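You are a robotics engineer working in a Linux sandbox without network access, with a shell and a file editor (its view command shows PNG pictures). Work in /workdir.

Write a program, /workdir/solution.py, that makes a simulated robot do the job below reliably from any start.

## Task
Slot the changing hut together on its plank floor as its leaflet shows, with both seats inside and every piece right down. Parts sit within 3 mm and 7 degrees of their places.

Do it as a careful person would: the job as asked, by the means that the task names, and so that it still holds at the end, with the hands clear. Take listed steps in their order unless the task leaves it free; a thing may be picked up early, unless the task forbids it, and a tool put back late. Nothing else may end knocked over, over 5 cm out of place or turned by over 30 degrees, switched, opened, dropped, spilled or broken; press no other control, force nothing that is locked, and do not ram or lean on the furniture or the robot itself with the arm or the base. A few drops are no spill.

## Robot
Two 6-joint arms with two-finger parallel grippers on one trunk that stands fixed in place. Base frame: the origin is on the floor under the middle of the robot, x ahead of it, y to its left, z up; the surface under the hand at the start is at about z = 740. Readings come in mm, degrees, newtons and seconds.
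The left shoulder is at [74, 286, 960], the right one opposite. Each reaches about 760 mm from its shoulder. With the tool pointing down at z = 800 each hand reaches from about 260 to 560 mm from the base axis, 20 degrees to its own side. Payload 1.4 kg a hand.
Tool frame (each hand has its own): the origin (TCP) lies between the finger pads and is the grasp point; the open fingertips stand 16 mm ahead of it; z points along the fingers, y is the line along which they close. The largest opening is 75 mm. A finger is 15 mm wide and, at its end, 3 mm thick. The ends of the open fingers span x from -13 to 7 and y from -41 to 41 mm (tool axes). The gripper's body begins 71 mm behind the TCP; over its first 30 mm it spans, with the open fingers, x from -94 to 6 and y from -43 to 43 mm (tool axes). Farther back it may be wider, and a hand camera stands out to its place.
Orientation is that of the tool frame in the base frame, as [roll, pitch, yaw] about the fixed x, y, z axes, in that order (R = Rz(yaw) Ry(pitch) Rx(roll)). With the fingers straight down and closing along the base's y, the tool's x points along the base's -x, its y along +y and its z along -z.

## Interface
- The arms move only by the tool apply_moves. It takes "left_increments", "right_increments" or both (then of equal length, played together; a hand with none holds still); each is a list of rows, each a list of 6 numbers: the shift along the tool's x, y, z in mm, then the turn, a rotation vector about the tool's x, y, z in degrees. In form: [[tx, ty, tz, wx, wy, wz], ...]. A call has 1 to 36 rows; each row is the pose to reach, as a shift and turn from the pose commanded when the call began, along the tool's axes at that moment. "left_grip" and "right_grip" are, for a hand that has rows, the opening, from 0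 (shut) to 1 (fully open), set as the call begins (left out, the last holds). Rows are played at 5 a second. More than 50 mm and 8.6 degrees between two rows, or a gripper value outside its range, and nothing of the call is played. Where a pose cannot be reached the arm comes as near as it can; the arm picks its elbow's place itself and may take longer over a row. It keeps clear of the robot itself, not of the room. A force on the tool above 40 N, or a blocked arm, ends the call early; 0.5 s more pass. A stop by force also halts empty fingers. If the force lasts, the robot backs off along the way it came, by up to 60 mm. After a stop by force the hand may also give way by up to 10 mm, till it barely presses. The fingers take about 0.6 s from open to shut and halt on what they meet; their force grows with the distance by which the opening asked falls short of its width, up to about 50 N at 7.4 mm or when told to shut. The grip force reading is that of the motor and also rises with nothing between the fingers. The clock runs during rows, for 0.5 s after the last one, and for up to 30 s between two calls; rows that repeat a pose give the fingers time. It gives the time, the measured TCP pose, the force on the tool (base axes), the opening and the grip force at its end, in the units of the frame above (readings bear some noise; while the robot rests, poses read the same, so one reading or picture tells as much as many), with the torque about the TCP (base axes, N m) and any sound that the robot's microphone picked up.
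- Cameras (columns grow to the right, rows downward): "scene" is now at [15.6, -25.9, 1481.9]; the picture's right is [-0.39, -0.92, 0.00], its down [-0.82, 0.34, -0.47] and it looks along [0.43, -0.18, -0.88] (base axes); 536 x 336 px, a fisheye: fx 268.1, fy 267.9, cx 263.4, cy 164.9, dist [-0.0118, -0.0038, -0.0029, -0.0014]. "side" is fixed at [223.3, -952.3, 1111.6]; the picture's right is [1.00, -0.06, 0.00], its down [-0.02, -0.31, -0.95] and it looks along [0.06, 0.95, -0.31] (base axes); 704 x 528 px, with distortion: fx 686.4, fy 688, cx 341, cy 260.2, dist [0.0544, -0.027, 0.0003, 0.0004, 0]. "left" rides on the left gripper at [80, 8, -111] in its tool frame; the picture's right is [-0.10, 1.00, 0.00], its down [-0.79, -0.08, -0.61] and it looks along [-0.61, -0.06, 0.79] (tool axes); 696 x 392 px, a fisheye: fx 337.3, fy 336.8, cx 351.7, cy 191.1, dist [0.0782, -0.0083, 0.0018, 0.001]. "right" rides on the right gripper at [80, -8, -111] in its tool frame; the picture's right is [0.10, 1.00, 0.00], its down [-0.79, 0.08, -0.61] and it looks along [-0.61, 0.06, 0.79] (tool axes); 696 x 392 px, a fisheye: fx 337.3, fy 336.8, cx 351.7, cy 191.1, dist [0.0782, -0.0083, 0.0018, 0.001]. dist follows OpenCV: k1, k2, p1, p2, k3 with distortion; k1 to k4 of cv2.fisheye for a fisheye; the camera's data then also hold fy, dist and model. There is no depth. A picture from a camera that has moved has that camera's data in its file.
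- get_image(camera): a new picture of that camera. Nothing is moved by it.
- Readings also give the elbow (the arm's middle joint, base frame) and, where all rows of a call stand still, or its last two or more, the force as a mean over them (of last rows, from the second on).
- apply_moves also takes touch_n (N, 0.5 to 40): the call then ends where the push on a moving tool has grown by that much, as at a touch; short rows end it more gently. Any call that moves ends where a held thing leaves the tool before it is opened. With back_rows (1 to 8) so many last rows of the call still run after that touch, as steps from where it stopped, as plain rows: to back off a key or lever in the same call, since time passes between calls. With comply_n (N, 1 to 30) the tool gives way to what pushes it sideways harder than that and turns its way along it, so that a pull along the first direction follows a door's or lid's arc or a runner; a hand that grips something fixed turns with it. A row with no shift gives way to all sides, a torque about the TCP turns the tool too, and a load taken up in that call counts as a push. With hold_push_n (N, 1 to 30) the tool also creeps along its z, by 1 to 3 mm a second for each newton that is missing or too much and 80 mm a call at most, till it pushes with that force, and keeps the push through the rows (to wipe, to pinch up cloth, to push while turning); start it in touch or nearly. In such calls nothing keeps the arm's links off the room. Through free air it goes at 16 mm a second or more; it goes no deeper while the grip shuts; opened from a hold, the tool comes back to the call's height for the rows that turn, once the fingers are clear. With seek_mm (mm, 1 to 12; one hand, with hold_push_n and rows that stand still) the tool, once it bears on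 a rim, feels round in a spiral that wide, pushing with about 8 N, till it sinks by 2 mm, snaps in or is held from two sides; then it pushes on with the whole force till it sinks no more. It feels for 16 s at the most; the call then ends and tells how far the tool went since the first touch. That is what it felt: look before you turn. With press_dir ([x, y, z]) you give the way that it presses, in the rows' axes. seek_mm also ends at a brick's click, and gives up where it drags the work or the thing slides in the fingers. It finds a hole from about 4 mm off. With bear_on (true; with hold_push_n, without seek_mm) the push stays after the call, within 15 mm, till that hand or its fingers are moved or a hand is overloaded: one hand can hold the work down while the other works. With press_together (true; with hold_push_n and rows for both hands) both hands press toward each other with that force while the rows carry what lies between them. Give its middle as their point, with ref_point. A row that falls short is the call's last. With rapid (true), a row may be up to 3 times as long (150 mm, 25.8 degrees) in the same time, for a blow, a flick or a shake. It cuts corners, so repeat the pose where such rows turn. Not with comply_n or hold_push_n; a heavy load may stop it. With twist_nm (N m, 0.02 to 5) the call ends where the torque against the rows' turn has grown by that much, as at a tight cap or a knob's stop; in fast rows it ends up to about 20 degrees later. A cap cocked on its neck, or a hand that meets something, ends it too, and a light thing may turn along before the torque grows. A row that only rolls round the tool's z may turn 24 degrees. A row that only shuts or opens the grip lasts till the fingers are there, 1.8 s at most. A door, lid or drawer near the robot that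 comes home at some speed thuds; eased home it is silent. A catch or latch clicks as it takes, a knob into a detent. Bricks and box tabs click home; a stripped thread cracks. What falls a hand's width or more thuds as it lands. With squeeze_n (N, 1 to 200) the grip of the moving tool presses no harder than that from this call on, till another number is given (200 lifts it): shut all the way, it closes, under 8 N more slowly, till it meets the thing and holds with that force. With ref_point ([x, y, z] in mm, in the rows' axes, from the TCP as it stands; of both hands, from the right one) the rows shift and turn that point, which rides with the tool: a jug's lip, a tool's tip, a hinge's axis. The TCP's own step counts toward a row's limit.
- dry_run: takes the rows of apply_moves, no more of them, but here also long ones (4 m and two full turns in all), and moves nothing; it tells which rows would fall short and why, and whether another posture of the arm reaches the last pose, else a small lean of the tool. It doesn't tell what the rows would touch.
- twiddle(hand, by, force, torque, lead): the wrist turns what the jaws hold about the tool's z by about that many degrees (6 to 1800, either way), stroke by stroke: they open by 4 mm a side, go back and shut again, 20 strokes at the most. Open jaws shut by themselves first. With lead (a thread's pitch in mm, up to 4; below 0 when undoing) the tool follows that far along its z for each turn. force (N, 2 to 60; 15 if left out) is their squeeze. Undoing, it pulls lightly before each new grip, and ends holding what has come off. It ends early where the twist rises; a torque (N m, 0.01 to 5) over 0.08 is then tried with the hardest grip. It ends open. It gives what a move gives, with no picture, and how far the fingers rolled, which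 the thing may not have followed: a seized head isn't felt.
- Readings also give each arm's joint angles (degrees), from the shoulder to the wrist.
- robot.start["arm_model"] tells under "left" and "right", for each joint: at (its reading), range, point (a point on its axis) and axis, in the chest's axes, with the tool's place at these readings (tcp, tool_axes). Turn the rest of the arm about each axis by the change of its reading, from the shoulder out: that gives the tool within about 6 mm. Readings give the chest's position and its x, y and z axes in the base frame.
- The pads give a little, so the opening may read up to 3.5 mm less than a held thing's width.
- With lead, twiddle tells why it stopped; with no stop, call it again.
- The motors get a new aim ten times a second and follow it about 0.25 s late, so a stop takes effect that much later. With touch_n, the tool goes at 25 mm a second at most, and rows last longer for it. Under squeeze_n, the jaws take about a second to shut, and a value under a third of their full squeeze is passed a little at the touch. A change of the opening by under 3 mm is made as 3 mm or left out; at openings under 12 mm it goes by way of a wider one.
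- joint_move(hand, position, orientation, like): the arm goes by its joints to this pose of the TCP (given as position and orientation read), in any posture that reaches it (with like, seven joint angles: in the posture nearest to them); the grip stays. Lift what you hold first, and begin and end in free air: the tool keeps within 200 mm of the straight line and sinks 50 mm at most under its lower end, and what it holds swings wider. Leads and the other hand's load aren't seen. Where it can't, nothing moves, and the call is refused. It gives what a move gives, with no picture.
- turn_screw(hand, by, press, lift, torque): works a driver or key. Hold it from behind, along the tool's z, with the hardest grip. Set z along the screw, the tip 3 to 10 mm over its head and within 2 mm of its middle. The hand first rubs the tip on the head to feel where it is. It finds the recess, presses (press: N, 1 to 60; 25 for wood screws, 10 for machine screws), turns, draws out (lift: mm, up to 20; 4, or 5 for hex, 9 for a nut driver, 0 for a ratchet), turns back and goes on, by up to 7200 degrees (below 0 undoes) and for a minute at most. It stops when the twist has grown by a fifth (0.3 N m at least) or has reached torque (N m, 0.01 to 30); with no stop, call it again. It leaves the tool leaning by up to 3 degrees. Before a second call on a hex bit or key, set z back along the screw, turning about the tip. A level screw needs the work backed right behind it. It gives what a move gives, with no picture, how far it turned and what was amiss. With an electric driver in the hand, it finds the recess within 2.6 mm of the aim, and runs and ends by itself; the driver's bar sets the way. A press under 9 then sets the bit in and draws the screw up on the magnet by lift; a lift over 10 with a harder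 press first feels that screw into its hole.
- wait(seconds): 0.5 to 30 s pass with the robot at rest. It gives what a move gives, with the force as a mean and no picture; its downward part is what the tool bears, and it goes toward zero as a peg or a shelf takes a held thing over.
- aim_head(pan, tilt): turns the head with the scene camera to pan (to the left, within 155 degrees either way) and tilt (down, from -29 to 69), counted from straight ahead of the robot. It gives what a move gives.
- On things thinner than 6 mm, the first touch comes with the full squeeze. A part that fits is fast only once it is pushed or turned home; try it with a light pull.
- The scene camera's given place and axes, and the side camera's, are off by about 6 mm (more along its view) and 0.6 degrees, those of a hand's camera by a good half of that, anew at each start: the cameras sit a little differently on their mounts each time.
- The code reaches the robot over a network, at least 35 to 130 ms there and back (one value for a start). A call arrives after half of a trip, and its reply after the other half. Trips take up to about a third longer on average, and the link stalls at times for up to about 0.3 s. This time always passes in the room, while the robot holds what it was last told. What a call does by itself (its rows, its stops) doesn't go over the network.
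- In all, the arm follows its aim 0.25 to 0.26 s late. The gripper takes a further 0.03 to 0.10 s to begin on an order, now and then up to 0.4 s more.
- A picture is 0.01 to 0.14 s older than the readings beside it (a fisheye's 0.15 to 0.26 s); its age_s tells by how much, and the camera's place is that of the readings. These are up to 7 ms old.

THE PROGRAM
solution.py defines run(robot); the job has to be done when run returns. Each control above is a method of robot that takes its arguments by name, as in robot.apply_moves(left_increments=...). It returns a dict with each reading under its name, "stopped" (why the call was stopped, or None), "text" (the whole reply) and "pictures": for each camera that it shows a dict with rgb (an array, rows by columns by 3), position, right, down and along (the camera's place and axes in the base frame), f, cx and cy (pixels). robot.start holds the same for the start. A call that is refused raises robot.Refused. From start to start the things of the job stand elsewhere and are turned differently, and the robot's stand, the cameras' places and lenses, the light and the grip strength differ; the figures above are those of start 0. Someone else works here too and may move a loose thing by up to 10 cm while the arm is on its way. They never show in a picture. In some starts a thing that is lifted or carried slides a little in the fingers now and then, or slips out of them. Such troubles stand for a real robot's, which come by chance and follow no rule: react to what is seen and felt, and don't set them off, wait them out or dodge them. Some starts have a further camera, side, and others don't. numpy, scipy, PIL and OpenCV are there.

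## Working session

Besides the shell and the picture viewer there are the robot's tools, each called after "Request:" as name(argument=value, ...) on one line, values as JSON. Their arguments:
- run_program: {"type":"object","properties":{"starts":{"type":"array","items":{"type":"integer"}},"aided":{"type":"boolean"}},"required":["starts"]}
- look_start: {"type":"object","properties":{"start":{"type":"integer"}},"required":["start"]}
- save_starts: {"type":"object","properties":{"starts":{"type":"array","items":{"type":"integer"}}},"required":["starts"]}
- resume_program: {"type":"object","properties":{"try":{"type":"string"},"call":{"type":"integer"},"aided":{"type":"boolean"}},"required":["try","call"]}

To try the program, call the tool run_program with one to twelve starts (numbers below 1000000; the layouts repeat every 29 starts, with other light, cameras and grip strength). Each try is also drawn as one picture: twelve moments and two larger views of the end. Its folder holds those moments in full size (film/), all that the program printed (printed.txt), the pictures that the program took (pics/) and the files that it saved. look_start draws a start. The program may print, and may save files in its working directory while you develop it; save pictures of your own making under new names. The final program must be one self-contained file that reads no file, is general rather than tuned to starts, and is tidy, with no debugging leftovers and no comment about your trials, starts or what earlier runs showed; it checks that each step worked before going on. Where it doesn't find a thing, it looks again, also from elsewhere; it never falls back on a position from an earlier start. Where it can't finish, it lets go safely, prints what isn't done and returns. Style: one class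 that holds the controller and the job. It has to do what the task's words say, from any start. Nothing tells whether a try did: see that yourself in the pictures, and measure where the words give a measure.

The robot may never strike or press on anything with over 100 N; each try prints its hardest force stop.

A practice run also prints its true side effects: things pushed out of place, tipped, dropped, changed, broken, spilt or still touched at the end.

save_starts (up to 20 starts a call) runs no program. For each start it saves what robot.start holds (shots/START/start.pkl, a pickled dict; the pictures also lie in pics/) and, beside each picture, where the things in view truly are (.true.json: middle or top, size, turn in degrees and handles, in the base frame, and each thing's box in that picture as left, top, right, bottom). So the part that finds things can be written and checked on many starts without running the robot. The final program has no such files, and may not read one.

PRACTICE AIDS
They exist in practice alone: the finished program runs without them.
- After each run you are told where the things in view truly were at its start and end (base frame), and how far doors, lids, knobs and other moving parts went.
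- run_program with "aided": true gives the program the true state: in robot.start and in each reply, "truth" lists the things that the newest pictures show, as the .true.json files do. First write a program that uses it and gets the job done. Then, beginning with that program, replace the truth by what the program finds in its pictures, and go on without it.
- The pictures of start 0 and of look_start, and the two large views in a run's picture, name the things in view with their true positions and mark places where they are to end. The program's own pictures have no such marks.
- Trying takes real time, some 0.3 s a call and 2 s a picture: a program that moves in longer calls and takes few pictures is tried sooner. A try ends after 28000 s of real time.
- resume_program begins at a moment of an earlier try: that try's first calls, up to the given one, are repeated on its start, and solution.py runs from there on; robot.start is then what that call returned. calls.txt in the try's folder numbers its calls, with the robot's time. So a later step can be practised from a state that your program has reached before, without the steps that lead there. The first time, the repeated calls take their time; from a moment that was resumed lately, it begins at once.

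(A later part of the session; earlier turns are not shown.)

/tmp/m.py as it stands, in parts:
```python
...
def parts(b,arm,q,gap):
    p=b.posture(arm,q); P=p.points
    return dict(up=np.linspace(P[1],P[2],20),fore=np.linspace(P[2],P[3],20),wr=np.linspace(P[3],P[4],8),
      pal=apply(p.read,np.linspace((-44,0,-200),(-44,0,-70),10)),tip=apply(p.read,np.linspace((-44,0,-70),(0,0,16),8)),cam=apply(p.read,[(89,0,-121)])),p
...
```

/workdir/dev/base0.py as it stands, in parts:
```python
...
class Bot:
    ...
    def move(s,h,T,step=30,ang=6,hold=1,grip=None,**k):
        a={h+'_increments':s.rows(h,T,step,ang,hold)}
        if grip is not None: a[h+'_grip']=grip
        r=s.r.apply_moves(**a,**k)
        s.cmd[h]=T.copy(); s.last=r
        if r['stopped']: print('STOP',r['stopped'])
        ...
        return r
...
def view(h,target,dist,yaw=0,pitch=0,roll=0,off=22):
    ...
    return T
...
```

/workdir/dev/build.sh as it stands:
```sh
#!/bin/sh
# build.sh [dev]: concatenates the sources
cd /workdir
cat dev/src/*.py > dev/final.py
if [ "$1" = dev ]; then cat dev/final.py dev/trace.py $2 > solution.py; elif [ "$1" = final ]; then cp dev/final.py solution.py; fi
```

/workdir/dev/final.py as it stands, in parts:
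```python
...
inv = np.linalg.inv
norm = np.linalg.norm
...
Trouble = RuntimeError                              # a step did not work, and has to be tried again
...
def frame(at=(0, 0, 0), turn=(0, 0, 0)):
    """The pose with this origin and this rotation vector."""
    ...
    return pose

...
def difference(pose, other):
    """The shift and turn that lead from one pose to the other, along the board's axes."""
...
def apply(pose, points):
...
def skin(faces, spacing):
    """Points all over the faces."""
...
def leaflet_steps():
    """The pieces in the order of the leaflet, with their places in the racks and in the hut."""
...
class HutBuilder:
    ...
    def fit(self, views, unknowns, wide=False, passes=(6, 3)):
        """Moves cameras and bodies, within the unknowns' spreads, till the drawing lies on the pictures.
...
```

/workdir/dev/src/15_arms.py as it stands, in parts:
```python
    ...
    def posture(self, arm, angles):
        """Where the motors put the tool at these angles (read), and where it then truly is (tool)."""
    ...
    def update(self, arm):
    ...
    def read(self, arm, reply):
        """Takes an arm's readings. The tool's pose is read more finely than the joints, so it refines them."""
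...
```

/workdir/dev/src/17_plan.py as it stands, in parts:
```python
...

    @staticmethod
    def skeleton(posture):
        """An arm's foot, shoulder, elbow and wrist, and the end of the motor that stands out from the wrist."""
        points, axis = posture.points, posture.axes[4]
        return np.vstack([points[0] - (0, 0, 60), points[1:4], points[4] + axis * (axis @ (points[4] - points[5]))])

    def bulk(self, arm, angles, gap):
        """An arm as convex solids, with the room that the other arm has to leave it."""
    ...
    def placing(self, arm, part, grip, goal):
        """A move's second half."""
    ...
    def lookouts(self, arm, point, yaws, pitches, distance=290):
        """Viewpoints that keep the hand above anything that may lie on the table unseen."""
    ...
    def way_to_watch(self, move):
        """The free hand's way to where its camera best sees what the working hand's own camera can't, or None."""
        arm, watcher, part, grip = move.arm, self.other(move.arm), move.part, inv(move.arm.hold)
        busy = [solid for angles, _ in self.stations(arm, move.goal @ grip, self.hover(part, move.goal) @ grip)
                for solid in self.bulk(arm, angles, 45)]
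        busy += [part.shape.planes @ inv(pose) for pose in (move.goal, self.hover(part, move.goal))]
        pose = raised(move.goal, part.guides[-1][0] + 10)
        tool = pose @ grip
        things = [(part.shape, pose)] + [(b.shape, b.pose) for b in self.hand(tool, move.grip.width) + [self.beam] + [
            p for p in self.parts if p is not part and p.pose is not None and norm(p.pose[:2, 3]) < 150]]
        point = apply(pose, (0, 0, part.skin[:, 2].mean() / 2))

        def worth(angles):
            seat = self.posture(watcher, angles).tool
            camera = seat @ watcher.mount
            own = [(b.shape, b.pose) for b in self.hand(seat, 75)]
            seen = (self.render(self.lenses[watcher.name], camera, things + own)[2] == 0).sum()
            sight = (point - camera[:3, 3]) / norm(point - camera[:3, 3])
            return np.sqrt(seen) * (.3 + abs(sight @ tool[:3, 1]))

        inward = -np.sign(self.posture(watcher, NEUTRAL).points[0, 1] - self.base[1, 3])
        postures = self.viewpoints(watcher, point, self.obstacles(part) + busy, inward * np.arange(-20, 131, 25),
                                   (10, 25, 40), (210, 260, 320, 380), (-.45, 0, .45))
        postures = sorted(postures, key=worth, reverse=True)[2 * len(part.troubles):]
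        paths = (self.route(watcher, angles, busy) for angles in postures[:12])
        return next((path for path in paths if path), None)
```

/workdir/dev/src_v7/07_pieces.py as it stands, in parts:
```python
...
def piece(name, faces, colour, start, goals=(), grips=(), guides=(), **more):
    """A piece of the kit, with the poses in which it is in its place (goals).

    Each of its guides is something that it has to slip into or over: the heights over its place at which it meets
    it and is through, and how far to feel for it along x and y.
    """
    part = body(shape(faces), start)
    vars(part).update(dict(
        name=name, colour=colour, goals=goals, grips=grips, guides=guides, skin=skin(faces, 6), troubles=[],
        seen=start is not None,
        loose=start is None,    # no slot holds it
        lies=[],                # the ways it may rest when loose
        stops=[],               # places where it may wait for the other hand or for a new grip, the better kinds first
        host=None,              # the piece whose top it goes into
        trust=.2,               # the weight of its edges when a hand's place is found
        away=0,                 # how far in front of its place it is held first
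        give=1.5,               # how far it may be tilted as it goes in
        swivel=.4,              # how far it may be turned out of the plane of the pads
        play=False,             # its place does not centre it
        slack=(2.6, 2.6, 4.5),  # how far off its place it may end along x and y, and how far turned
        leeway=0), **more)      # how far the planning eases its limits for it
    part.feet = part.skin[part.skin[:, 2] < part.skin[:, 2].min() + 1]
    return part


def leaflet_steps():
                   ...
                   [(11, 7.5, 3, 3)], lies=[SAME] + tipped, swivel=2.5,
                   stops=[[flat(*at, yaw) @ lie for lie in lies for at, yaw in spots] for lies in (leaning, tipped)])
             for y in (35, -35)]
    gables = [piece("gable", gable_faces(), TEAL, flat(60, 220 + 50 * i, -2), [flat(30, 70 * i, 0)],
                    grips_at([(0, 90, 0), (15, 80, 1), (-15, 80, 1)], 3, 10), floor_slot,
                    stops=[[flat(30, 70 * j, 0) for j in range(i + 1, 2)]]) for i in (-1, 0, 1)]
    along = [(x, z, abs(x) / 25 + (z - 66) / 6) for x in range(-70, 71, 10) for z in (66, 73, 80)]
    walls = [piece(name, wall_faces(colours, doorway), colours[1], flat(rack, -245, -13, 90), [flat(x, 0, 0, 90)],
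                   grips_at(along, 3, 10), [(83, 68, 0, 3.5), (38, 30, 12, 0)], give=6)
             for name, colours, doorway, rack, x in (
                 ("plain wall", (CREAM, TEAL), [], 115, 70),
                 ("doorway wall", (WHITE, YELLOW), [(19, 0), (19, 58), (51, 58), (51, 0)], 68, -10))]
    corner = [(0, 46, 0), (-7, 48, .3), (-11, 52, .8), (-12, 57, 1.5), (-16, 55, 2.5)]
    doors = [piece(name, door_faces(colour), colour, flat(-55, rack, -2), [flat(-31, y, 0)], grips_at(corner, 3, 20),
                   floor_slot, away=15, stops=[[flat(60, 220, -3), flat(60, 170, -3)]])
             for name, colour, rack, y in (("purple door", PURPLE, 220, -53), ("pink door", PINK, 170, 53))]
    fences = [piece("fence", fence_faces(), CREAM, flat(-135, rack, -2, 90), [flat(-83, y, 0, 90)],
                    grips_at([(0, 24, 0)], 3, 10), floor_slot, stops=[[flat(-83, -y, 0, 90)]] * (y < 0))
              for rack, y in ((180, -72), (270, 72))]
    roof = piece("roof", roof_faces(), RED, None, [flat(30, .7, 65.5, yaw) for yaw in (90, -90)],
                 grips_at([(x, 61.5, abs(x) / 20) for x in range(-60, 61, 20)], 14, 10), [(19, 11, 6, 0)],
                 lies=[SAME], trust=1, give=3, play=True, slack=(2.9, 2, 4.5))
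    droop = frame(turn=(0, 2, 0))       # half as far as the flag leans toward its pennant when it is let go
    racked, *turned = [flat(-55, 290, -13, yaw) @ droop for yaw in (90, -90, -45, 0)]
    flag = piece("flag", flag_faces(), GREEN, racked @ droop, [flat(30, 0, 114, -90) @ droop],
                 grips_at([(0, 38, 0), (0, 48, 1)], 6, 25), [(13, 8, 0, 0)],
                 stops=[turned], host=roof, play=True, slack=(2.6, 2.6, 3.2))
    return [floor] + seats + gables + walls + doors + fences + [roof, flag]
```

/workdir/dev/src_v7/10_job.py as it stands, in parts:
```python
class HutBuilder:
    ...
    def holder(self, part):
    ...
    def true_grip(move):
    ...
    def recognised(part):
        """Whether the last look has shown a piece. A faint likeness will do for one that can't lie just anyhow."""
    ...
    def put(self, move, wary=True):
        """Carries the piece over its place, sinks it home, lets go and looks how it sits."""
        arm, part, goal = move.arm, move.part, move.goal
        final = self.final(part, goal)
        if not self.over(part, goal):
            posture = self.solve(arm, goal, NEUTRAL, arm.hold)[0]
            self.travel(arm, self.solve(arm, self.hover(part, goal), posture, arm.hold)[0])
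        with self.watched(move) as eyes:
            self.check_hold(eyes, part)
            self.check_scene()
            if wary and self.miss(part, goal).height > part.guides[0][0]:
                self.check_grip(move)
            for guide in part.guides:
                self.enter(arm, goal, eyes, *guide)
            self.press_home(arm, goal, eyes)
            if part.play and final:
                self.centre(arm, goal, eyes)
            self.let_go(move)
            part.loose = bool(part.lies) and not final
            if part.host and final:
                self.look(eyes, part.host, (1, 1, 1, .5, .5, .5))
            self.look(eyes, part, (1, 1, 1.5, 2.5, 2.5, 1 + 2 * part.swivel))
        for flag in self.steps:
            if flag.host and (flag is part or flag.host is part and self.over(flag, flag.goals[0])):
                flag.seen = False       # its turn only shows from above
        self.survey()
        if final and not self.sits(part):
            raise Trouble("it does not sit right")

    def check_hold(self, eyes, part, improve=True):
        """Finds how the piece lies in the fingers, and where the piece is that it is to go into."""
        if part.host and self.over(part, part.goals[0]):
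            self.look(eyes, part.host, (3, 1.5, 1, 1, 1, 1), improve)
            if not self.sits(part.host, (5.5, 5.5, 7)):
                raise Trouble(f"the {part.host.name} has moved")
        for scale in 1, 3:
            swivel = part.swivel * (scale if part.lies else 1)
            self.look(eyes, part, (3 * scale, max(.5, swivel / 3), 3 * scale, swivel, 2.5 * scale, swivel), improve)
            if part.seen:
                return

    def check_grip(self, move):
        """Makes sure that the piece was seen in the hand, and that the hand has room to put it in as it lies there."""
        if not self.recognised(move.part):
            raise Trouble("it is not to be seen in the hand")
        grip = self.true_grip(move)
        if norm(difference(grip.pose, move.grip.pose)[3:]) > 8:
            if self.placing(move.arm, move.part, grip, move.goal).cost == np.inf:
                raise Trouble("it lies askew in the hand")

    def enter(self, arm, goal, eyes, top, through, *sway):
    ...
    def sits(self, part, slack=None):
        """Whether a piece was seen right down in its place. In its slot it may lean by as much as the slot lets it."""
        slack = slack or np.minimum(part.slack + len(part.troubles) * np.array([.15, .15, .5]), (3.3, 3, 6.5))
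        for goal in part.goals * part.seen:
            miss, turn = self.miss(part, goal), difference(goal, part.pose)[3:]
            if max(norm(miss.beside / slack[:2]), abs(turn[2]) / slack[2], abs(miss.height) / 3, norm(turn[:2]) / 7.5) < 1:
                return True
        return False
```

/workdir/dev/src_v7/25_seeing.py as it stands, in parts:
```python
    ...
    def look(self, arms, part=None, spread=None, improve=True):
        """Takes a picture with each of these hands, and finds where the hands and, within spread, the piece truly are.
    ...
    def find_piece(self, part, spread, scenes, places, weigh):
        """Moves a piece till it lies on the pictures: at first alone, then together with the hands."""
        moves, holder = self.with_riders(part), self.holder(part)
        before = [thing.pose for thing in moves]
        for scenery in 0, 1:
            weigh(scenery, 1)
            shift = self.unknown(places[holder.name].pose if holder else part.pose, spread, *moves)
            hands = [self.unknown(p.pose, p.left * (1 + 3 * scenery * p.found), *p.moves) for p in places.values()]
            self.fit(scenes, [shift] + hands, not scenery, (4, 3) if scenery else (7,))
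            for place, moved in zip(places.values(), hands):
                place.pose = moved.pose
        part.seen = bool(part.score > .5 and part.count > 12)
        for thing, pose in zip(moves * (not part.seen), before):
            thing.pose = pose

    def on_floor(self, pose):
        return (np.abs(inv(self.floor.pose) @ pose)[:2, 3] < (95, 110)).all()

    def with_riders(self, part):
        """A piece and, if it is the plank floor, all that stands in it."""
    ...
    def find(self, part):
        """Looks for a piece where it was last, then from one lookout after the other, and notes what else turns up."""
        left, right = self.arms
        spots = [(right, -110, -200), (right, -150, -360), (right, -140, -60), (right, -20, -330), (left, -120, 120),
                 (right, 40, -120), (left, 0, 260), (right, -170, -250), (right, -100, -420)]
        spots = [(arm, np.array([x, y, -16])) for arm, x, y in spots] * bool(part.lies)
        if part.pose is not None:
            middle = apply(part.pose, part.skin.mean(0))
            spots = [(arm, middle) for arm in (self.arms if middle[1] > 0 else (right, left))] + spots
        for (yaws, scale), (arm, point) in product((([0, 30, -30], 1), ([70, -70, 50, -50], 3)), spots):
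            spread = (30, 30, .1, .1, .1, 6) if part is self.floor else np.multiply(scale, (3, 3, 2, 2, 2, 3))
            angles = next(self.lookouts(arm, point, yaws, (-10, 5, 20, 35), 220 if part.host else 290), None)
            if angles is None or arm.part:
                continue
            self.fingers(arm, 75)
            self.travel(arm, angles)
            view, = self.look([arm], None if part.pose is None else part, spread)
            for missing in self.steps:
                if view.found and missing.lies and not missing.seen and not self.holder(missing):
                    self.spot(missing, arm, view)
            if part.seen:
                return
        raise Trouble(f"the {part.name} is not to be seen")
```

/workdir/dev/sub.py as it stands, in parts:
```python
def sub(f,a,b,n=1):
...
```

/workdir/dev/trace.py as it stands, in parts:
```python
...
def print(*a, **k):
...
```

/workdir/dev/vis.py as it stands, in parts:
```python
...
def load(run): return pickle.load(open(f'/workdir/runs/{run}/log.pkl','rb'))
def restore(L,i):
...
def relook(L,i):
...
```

```bash
cd /workdir; grep -n "(10, 25, 40), (210, 260, 320, 380), (-.45, 0, .45))" dev/src/17_plan.py; sed -i 's/(10, 25, 40), (210, 260, 320, 380), (-.45, 0, .45))/(10, 25, 40, 55), (210, 260, 320, 380), (-.8, -.4, 0, .4, .8))/' dev/src/17_plan.py; dev/build.sh; (python dev/watch.py 'doorway' 0 4 7 > /tmp/w1.txt 2>&1 &); python dev/watch.py 'doorway' 6 8 2; sleep 10; cat /tmp/w1.txt
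```

```text
235:                                   (10, 25, 40), (210, 260, 320, 380), (-.45, 0, .45))
6 [360  20]  DOO ry90 f0.48 d390 px850 6s
8 [360  70]  DOO ry90 f0.68 d396 px3306 5s
2 [410 -80]  DOO ry90 f0.78 d391 px3960 6s
0 [ 360 -130]  DOO ry90 f0.51 d394 px2593 5s
4 [360 -80]  DOO ry90 f0.51 d394 px2600 4s
7 [360 -30]  DOO ry90 f0.43 d394 px2165 7s
```

```bash
cd /workdir; cat > /tmp/p.py <<'E'
import sys; sys.path.insert(0,'dev')
from sub import sub
sub('17_plan.py',"[2 * len(part.troubles):]","[3 * len(part.troubles):]")
sub('17_plan.py',"for angles in postures[:12])","for angles in postures[:24])")
sub('25_seeing.py','''        moves, holder = self.with_riders(part), self.holder(part)
        before = [thing.pose for thing in moves]
''','''        moves, holder = self.with_riders(part), self.holder(part)
        before = [thing.pose for thing in moves]
        spread = np.multiply(spread, (self.facing(part, [view.pose for view, _ in scenes]) ** 2, 1) * 3)
''')
sub('25_seeing.py','''    def on_floor(self, pose):''','''    @staticmethod
    def facing(part, cameras):
        """How well the cameras show how a piece lies in its own plane, from 0 for a plate seen edge-on to 1."""
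        sights = apply(inv(part.pose), [camera[:3, 3] for camera in cameras]) - part.skin.mean(0)
        return min(max(abs(sight[1]) / norm(sight) for sight in sights) / .3, 1) if np.ptp(part.skin[:, 1]) < 4 else 1

    def on_floor(self, pose):''')
sub('10_job.py','''            self.look(eyes, part, (1, 1, 1.5, 2.5, 2.5, 1 + 2 * part.swivel))
''','''            views = self.look(eyes, part, (1, 1, 1.5, 2.5, 2.5, 1 + 2 * part.swivel))
            part.seen &= self.facing(part, [view.pose for view in views]) == 1
''')
sub('25_seeing.py','''            angles = next(self.lookouts(arm, point, yaws, (-10, 5, 20, 35), 220 if part.host else 290), None)
            if angles is None or arm.part:
                continue
''','''            postures = self.lookouts(arm, point, yaws, (-10, 5, 20, 35), 220 if part.host else 290)
            angles = next((angles for angles in postures if part.pose is None
                           or self.facing(part, [self.posture(arm, angles).tool @ arm.mount]) == 1), None)
            if angles is None or arm.part:
                continue
''')
sub('25_seeing.py','''(([0, 30, -30], 1), ([70, -70, 50, -50], 3))''','''(([0, 30, -30, 60, -60], 1), ([70, -70, 50, -50, 15, -15], 3))''')
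E
python /tmp/p.py; dev/build.sh; cat > /tmp/al.py <<'E'
import sys,glob
exec(open('dev/vis.py').read().split("if __name__")[0])
for run in sys.argv[1:]:
    L=load(run)
    for pi in 6,7:
        idx=[i for i,e in enumerate(L['log']) if e['kind']=='look' and e['part']==[pi] and any(a['part']==[pi] for a in e['state']['arms']) and len(e['arms'])==2]
        for i in idx[:1]+idx[2:3]:
            out=[]
            b,_=relook(L,i); a=b.holder(b.parts[pi]); hold=a.hold
            for d in 0,20.8,-20.8:
                b,e=restore(L,i); a=b.holder(b.parts[pi]); a.hold=hold@frame((d,0,0)); b.update(a)
                v=b.look([b.arms[n=='right'] for n in e['arms']],b.parts[pi],(1,.5,1,.4,1,.4))
                out.append(f"{b.parts[pi].score:.2f}/{b.parts[pi].count}")
            print(run,pi,i,out,flush=True)
E
(python /tmp/al.py 027_start50 027_start51 027_start53 027_start56 > /tmp/a1.txt 2>&1 &); python /tmp/al.py 027_start57 027_start71 027_start75 022_start42; sleep 20; cat /tmp/a1.txt
```

```text
027_start57 6 165 ['0.90/466', '0.66/475', '0.74/439']
027_start57 6 173 ['0.90/377', '0.70/421', '0.82/337']
027_start57 7 206 ['0.87/392', '0.44/382', '0.44/396']
027_start57 7 214 ['0.76/288', '0.48/273', '0.51/362']
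027_start71 6 186 ['0.90/604', '0.62/652', '0.72/580']
027_start71 6 194 ['0.86/447', '0.58/501', '0.68/485']
027_start71 7 226 ['0.76/523', '0.37/392', '0.43/539']
027_start71 7 234 ['0.77/461', '0.42/380', '0.44/531']
027_start75 6 161 ['0.87/433', '0.66/453', '0.75/398']
027_start75 6 169 ['0.76/310', '0.61/350', '0.69/293']
027_start75 7 227 ['0.70/209', '0.64/194', '0.78/175']
027_start75 7 231 ['0.81/210', '0.62/203', '0.76/181']
022_start42 6 192 ['0.89/645', '0.71/626', '0.68/673']
022_start42 6 200 ['0.91/413', '0.62/408', '0.67/437']
022_start42 7 224 ['0.90/542', '0.44/554', '0.46/547']
022_start42 7 232 ['0.80/429', '0.47/447', '0.43/492']
027_start50 6 178 ['0.85/462', '0.57/409', '0.62/509']
027_start50 6 186 ['0.79/458', '0.60/452', '0.59/536']
027_start50 7 214 ['0.77/525', '0.40/550', '0.39/531']
027_start50 7 222 ['0.84/431', '0.53/454', '0.47/464']
027_start51 6 158 ['0.86/592', '0.75/611', '0.77/593']
027_start51 6 175 ['0.86/507', '0.73/525', '0.83/475']
027_start51 7 209 ['0.74/542', '0.47/587', '0.51/463']
027_start51 7 217 ['0.79/401', '0.56/445', '0.47/415']
027_start53 6 155 ['0.85/494', '0.66/549', '0.77/427']
027_start53 6 163 ['0.80/366', '0.64/426', '0.78/332']
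027_start53 7 193 ['0.77/382', '0.46/441', '0.54/341']
027_start53 7 201 ['0.86/318', '0.54/390', '0.62/297']
027_start56 6 192 ['0.81/497', '0.52/442', '0.56/524']
027_start56 6 200 ['0.89/390', '0.63/399', '0.63/451']
027_start56 7 220 ['0.83/436', '0.56/467', '0.55/425']
027_start56 7 228 ['0.93/362', '0.62/401', '0.59/378']
```

```bash
cd /workdir; cat > dev/ends.py <<'E'
# ends.py NNN...: how far each piece's middle and turn ended from its place, by the program's own estimate
import sys,glob
exec(open('dev/vis.py').read().split("if __name__")[0])
P=leaflet_steps()
for n in sys.argv[1:]:
  for d in sorted(glob.glob(f'runs/{n}_*')):
    try: L=load(d[5:])
    except Exception: continue
    s=d[5:]
    for p,(pose,loose,seen,goals) in list(zip(P,L['end']['parts']))[1:]:
        if pose is None: s+=' -'; continue
        c=(p.skin.min(0)+p.skin.max(0))/2
        g=min(goals,key=lambda g:norm(difference(g,pose)))
        v=apply(pose,c)-apply(g,c); t=difference(g,pose)[3:]
        s+=f" {p.name[:2]}{norm(v):.1f}/{norm(t):.0f}"
    print(s)
E
python dev/ends.py 022 027
```

```text
022_start42 se1.0/1 se1.2/1 ga0.4/0 ga0.3/0 ga1.3/2 pl1.3/0 do0.4/0 pu1.0/1 pi0.2/1 fe0.3/1 fe0.3/1 ro2.3/3 fl2.2/1
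022_start43 se0.8/2 se1.0/2 ga0.6/0 ga4.9/5 ga0.6/0 pl0.9/0 do1.4/1 pu0.7/1 pi0.3/1 fe0.8/0 fe0.4/0 ro1.8/1 fl0.8/5
022_start45 se0.5/2 se0.6/2 ga0.7/0 ga5.3/6 ga0.6/1 pl1.4/1 do0.9/1 pu0.3/1 pi0.2/1 fe0.8/0 fe0.8/0 ro0.9/0 fl2.1/3
022_start46 se0.7/1 se1.2/2 ga2.5/2 ga1.4/1 ga5.6/6 pl0.6/1 do1.7/1 pu1.4/2 pi1.1/2 fe24.0/1 fe163.5/0 ro311.0/1 fl316.1/180
022_start48 se0.7/1 se1.0/1 ga5.2/6 ga5.3/5 ga0.8/0 pl1.3/1 do1.4/1 pu0.2/1 pi0.6/1 fe0.4/1 fe0.4/1 ro1.0/0 fl1.9/5
022_start52 se0.8/4 se0.3/3 ga5.4/6 ga4.3/4 ga4.2/4 pl1.2/1 do0.9/0 pu0.3/1 pi0.5/2 fe0.8/2 fe1.6/0 ro1.4/1 fl1.7/4
022_start67 se0.8/1 se0.6/2 ga0.9/1 ga1.5/2 ga1.1/3 pl0.6/1 do1.4/0 pu0.4/1 pi0.2/1 fe1.0/2 fe0.7/1 ro1.8/0 fl1.9/4
022_start69 se0.9/2 se0.6/1 ga5.2/6 ga0.8/0 ga5.2/6 pl1.7/1 do1.4/1 pu0.2/1 pi0.3/1 fe1.0/2 fe0.5/0 ro1.2/0 fl2.3/6
027_start50 se0.8/1 se0.4/1 ga1.4/1 ga0.6/1 ga4.5/4 pl1.5/0 do1.0/0 pu0.5/1 pi0.4/1 fe1.6/5 fe0.4/0 ro1.6/0 fl1.7/3
027_start51 se0.9/0 se0.7/2 ga5.5/6 ga0.7/0 ga0.7/0 pl0.6/1 do0.7/0 pu0.4/1 pi0.6/1 fe0.2/1 fe0.9/3 ro2.3/0 fl1.7/2
027_start53 se0.3/1 se0.7/1 ga2.6/3 ga0.3/1 ga5.3/6 pl1.2/1 do0.9/0 pu0.9/2 pi1.7/6 fe1.0/1 fe2.8/1 ro2.0/1 fl2.0/4
027_start56 se0.5/2 se0.8/1 ga0.7/0 ga1.2/0 ga0.4/1 pl1.2/1 do1.3/0 pu0.4/1 pi0.2/1 fe0.9/1 fe1.2/1 ro1.9/0 fl1.4/4
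027_start57 se0.9/1 se0.6/1 ga0.8/1 ga5.2/6 ga5.1/6 pl0.6/0 do0.7/0 pu0.8/1 pi0.4/1 fe0.7/1 fe0.5/1 ro1.1/0 fl1.2/5
027_start68 se0.5/2 se0.8/2 ga2.1/2 ga5.3/6 ga0.5/0 pl282.0/17 do257.9/0 pu273.6/0 pi119.0/0 fe256.5/0 fe204.1/0 ro267.8/0 fl354.8/180
027_start71 se0.6/2 se0.8/1 ga0.6/0 ga0.7/0 ga5.0/6 pl1.3/1 do1.1/1 pu0.5/1 pi0.7/0 fe1.2/6 fe1.8/1 ro1.4/1 fl3.2/4
027_start75 se0.8/0 se0.6/2 ga3.0/3 ga0.9/0 ga0.9/0 pl0.6/1 do9.3/1 pu1.3/3 pi0.6/2 fe0.6/2 fe2.2/6 ro1.3/0 fl1.2/2
```

```bash
cd /workdir; cat > /tmp/p.py <<'E'
import sys; sys.path.insert(0,'dev')
from sub import sub
sub('10_job.py',"                self.check_grip(move)\n","                self.check_grip(move, eyes)\n")
sub('10_job.py','''    def check_grip(self, move):
        """Makes sure that the piece was seen in the hand, and that the hand has room to put it in as it lies there."""
        if not self.recognised(move.part):
            raise Trouble("it is not to be seen in the hand")
        grip = self.true_grip(move)
        if norm(difference(grip.pose, move.grip.pose)[3:]) > 8:
            if self.placing(move.arm, move.part, grip, move.goal).cost == np.inf:
                raise Trouble("it lies askew in the hand")
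''','''    def check_grip(self, move, eyes):
        """Makes sure that the piece was seen in the hand, and that the hand has room to put it in as it lies there."""
        arm, part = move.arm, move.part
        if not self.recognised(part):
            raise Trouble("it is not to be seen in the hand")
        slide = difference(inv(arm.hold), move.grip.pose)
        if part.repeat and (norm(slide[:3]) > 4 or part.troubles) and self.faced(part, eyes):
            self.count_stripes(arm, eyes)
        if norm(slide[3:]) > 8 and self.placing(arm, part, self.true_grip(move), move.goal).cost == np.inf:
            raise Trouble("it lies askew in the hand")

    def count_stripes(self, arm, eyes):
        """A wall that has slid in the fingers may have been fitted two stripes off: takes the best of three fits."""
        part, hold, fits = arm.part, arm.hold, []
        for count in 0, -1, 1:
            arm.hold = hold @ frame((count * part.repeat, 0, 0))
            self.update(arm)
            self.look(eyes, part, (1, .5, 1, .4, 1, .4), False)
            fits.append((part.score - .04 * abs(count), arm.hold, part.seen))
        _, arm.hold, part.seen = max(fits, key=lambda fit: fit[0])
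        self.update(arm)
''')
sub('10_job.py','''            views = self.look(eyes, part, (1, 1, 1.5, 2.5, 2.5, 1 + 2 * part.swivel))
            part.seen &= self.facing(part, [view.pose for view in views]) == 1
''','''            self.look(eyes, part, (1, 1, 1.5, 2.5, 2.5, 1 + 2 * part.swivel))
            part.seen = part.seen and self.faced(part, eyes)
''')
sub('25_seeing.py','''    def on_floor(self, pose):''','''    def faced(self, part, arms):
        return self.facing(part, [arm.tool @ arm.mount for arm in arms]) == 1

    def on_floor(self, pose):''')
sub('10_job.py','''        slack = slack or np.minimum(part.slack + len(part.troubles) * np.array([.15, .15, .5]), (3.3, 3, 6.5))
        for goal in part.goals * part.seen:
            miss, turn = self.miss(part, goal), difference(goal, part.pose)[3:]
            if max(norm(miss.beside / slack[:2]), abs(turn[2]) / slack[2], abs(miss.height) / 3, norm(turn[:2]) / 7.5) < 1:
                return True
''','''        eased = part.slack + len(part.troubles) * np.array([.15, .15, .5, 2])
        *beside, yaw, lean = slack or np.minimum(eased, (3.3, 3, 6.5, 7.5))
        for goal in part.goals * part.seen:
            miss, turn = self.miss(part, goal), difference(goal, part.pose)[3:]
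            if max(norm(miss.beside / beside), abs(turn[2]) / yaw, abs(miss.height) / 3, norm(turn[:2]) / lean) < 1:
                return True
''')
sub('10_job.py',"(5.5, 5.5, 7))","(5.5, 5.5, 7, 7.5))")
sub('07_pieces.py',"        slack=(2.6, 2.6, 4.5),  # how far off its place it may end along x and y, and how far turned\n","        repeat=0,               # how far apart its stripes look the same\n        slack=(2.6, 2.6, 4.5, 7.5),     # how far off its place it may end along x and y, how far turned, and leaning\n")
sub('07_pieces.py',"(38, 30, 12, 0)], give=6)","(38, 30, 12, 0)], give=6, repeat=20.8)")
sub('07_pieces.py',"floor_slot, away=15, stops=","floor_slot, away=15, slack=(2.6, 2.6, 4.5, 4.5), stops=")
sub('07_pieces.py',"slack=(2.9, 2, 4.5))","slack=(2.9, 2, 4.5, 7.5))")
sub('07_pieces.py',"slack=(2.6, 2.6, 3.2))","slack=(2.6, 2.6, 3.2, 7.5))")
E
python /tmp/p.py; dev/build.sh; time dev/mockall.sh 17 10
```

```text
17: The hut is built. ['17'] sim 733 real 260 pics 116 []  hits 3
10: The hut is built. ['10'] sim 864 real 355 pics 133 []  hits 7
real	5m55.150s
user	9m57.559s
sys	0m1.989s
```

```bash
cd /workdir; grep -h "HIT\|TROUBLE\|FIND\|None" /tmp/mock/17/trace.txt /tmp/mock/10/trace.txt | cut -c1-120; grep -h "PLAN.*wall" /tmp/mock/10/trace.txt | cut -c1-170; dev/build.sh dev; rm -rf dev/src_v8; cp -r dev/src dev/src_v8
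```

```text
[   21|  15] FIND seat
[  625| 222]   mock: HIT right -1.9 [ -18.8 -247.4   29.0] None
[  625| 222]   mock: HIT right -5.5 [ -19.0 -246.5   24.0] None
[  625| 222]   mock: HIT right -7.3 [ -19.1 -246.1   21.5] None
[  716| 259] FIND flag
[   20|  15] FIND seat
[   82|  57]   mock: HIT right -2.4 [-143.4 -375.2  -26.4] None
[   82|  57]   mock: HIT right -2.9 [-143.9 -376.2  -26.9] None
[  589| 264]   mock: HIT right -3.2 [-121.5  172.7   -7.2] None
[  589| 264]   mock: HIT right -2.4 [-118.4  174.4   -6.4] None
[  694| 297]   mock: HIT right -5.0 [ -18.7 -247.2   24.4] None
[  694| 297]   mock: HIT right -8.6 [ -18.8 -247.1   19.3] None
[  694| 297]   mock: HIT right -9.3 [ -18.8 -247.0   18.4] None
[  791| 329] FIND flag
[  853| 353] FIND flag
[  338| 187] PLAN c168 plain wall right final=True cost 2.9 w3 from [ 115.0 -205.0   53.0] y90 p30 r0 to [70.0 40.0 66.0] y90 p30 r-0 (61.6s)
[  412| 210] PLAN c202 doorway wall right final=True cost 2.0 w3 from [  68.0 -225.0   60.0] y90 p10 r0 to [-10.0  20.1  73.0] y90 p10 r-0 (6.1s)
```

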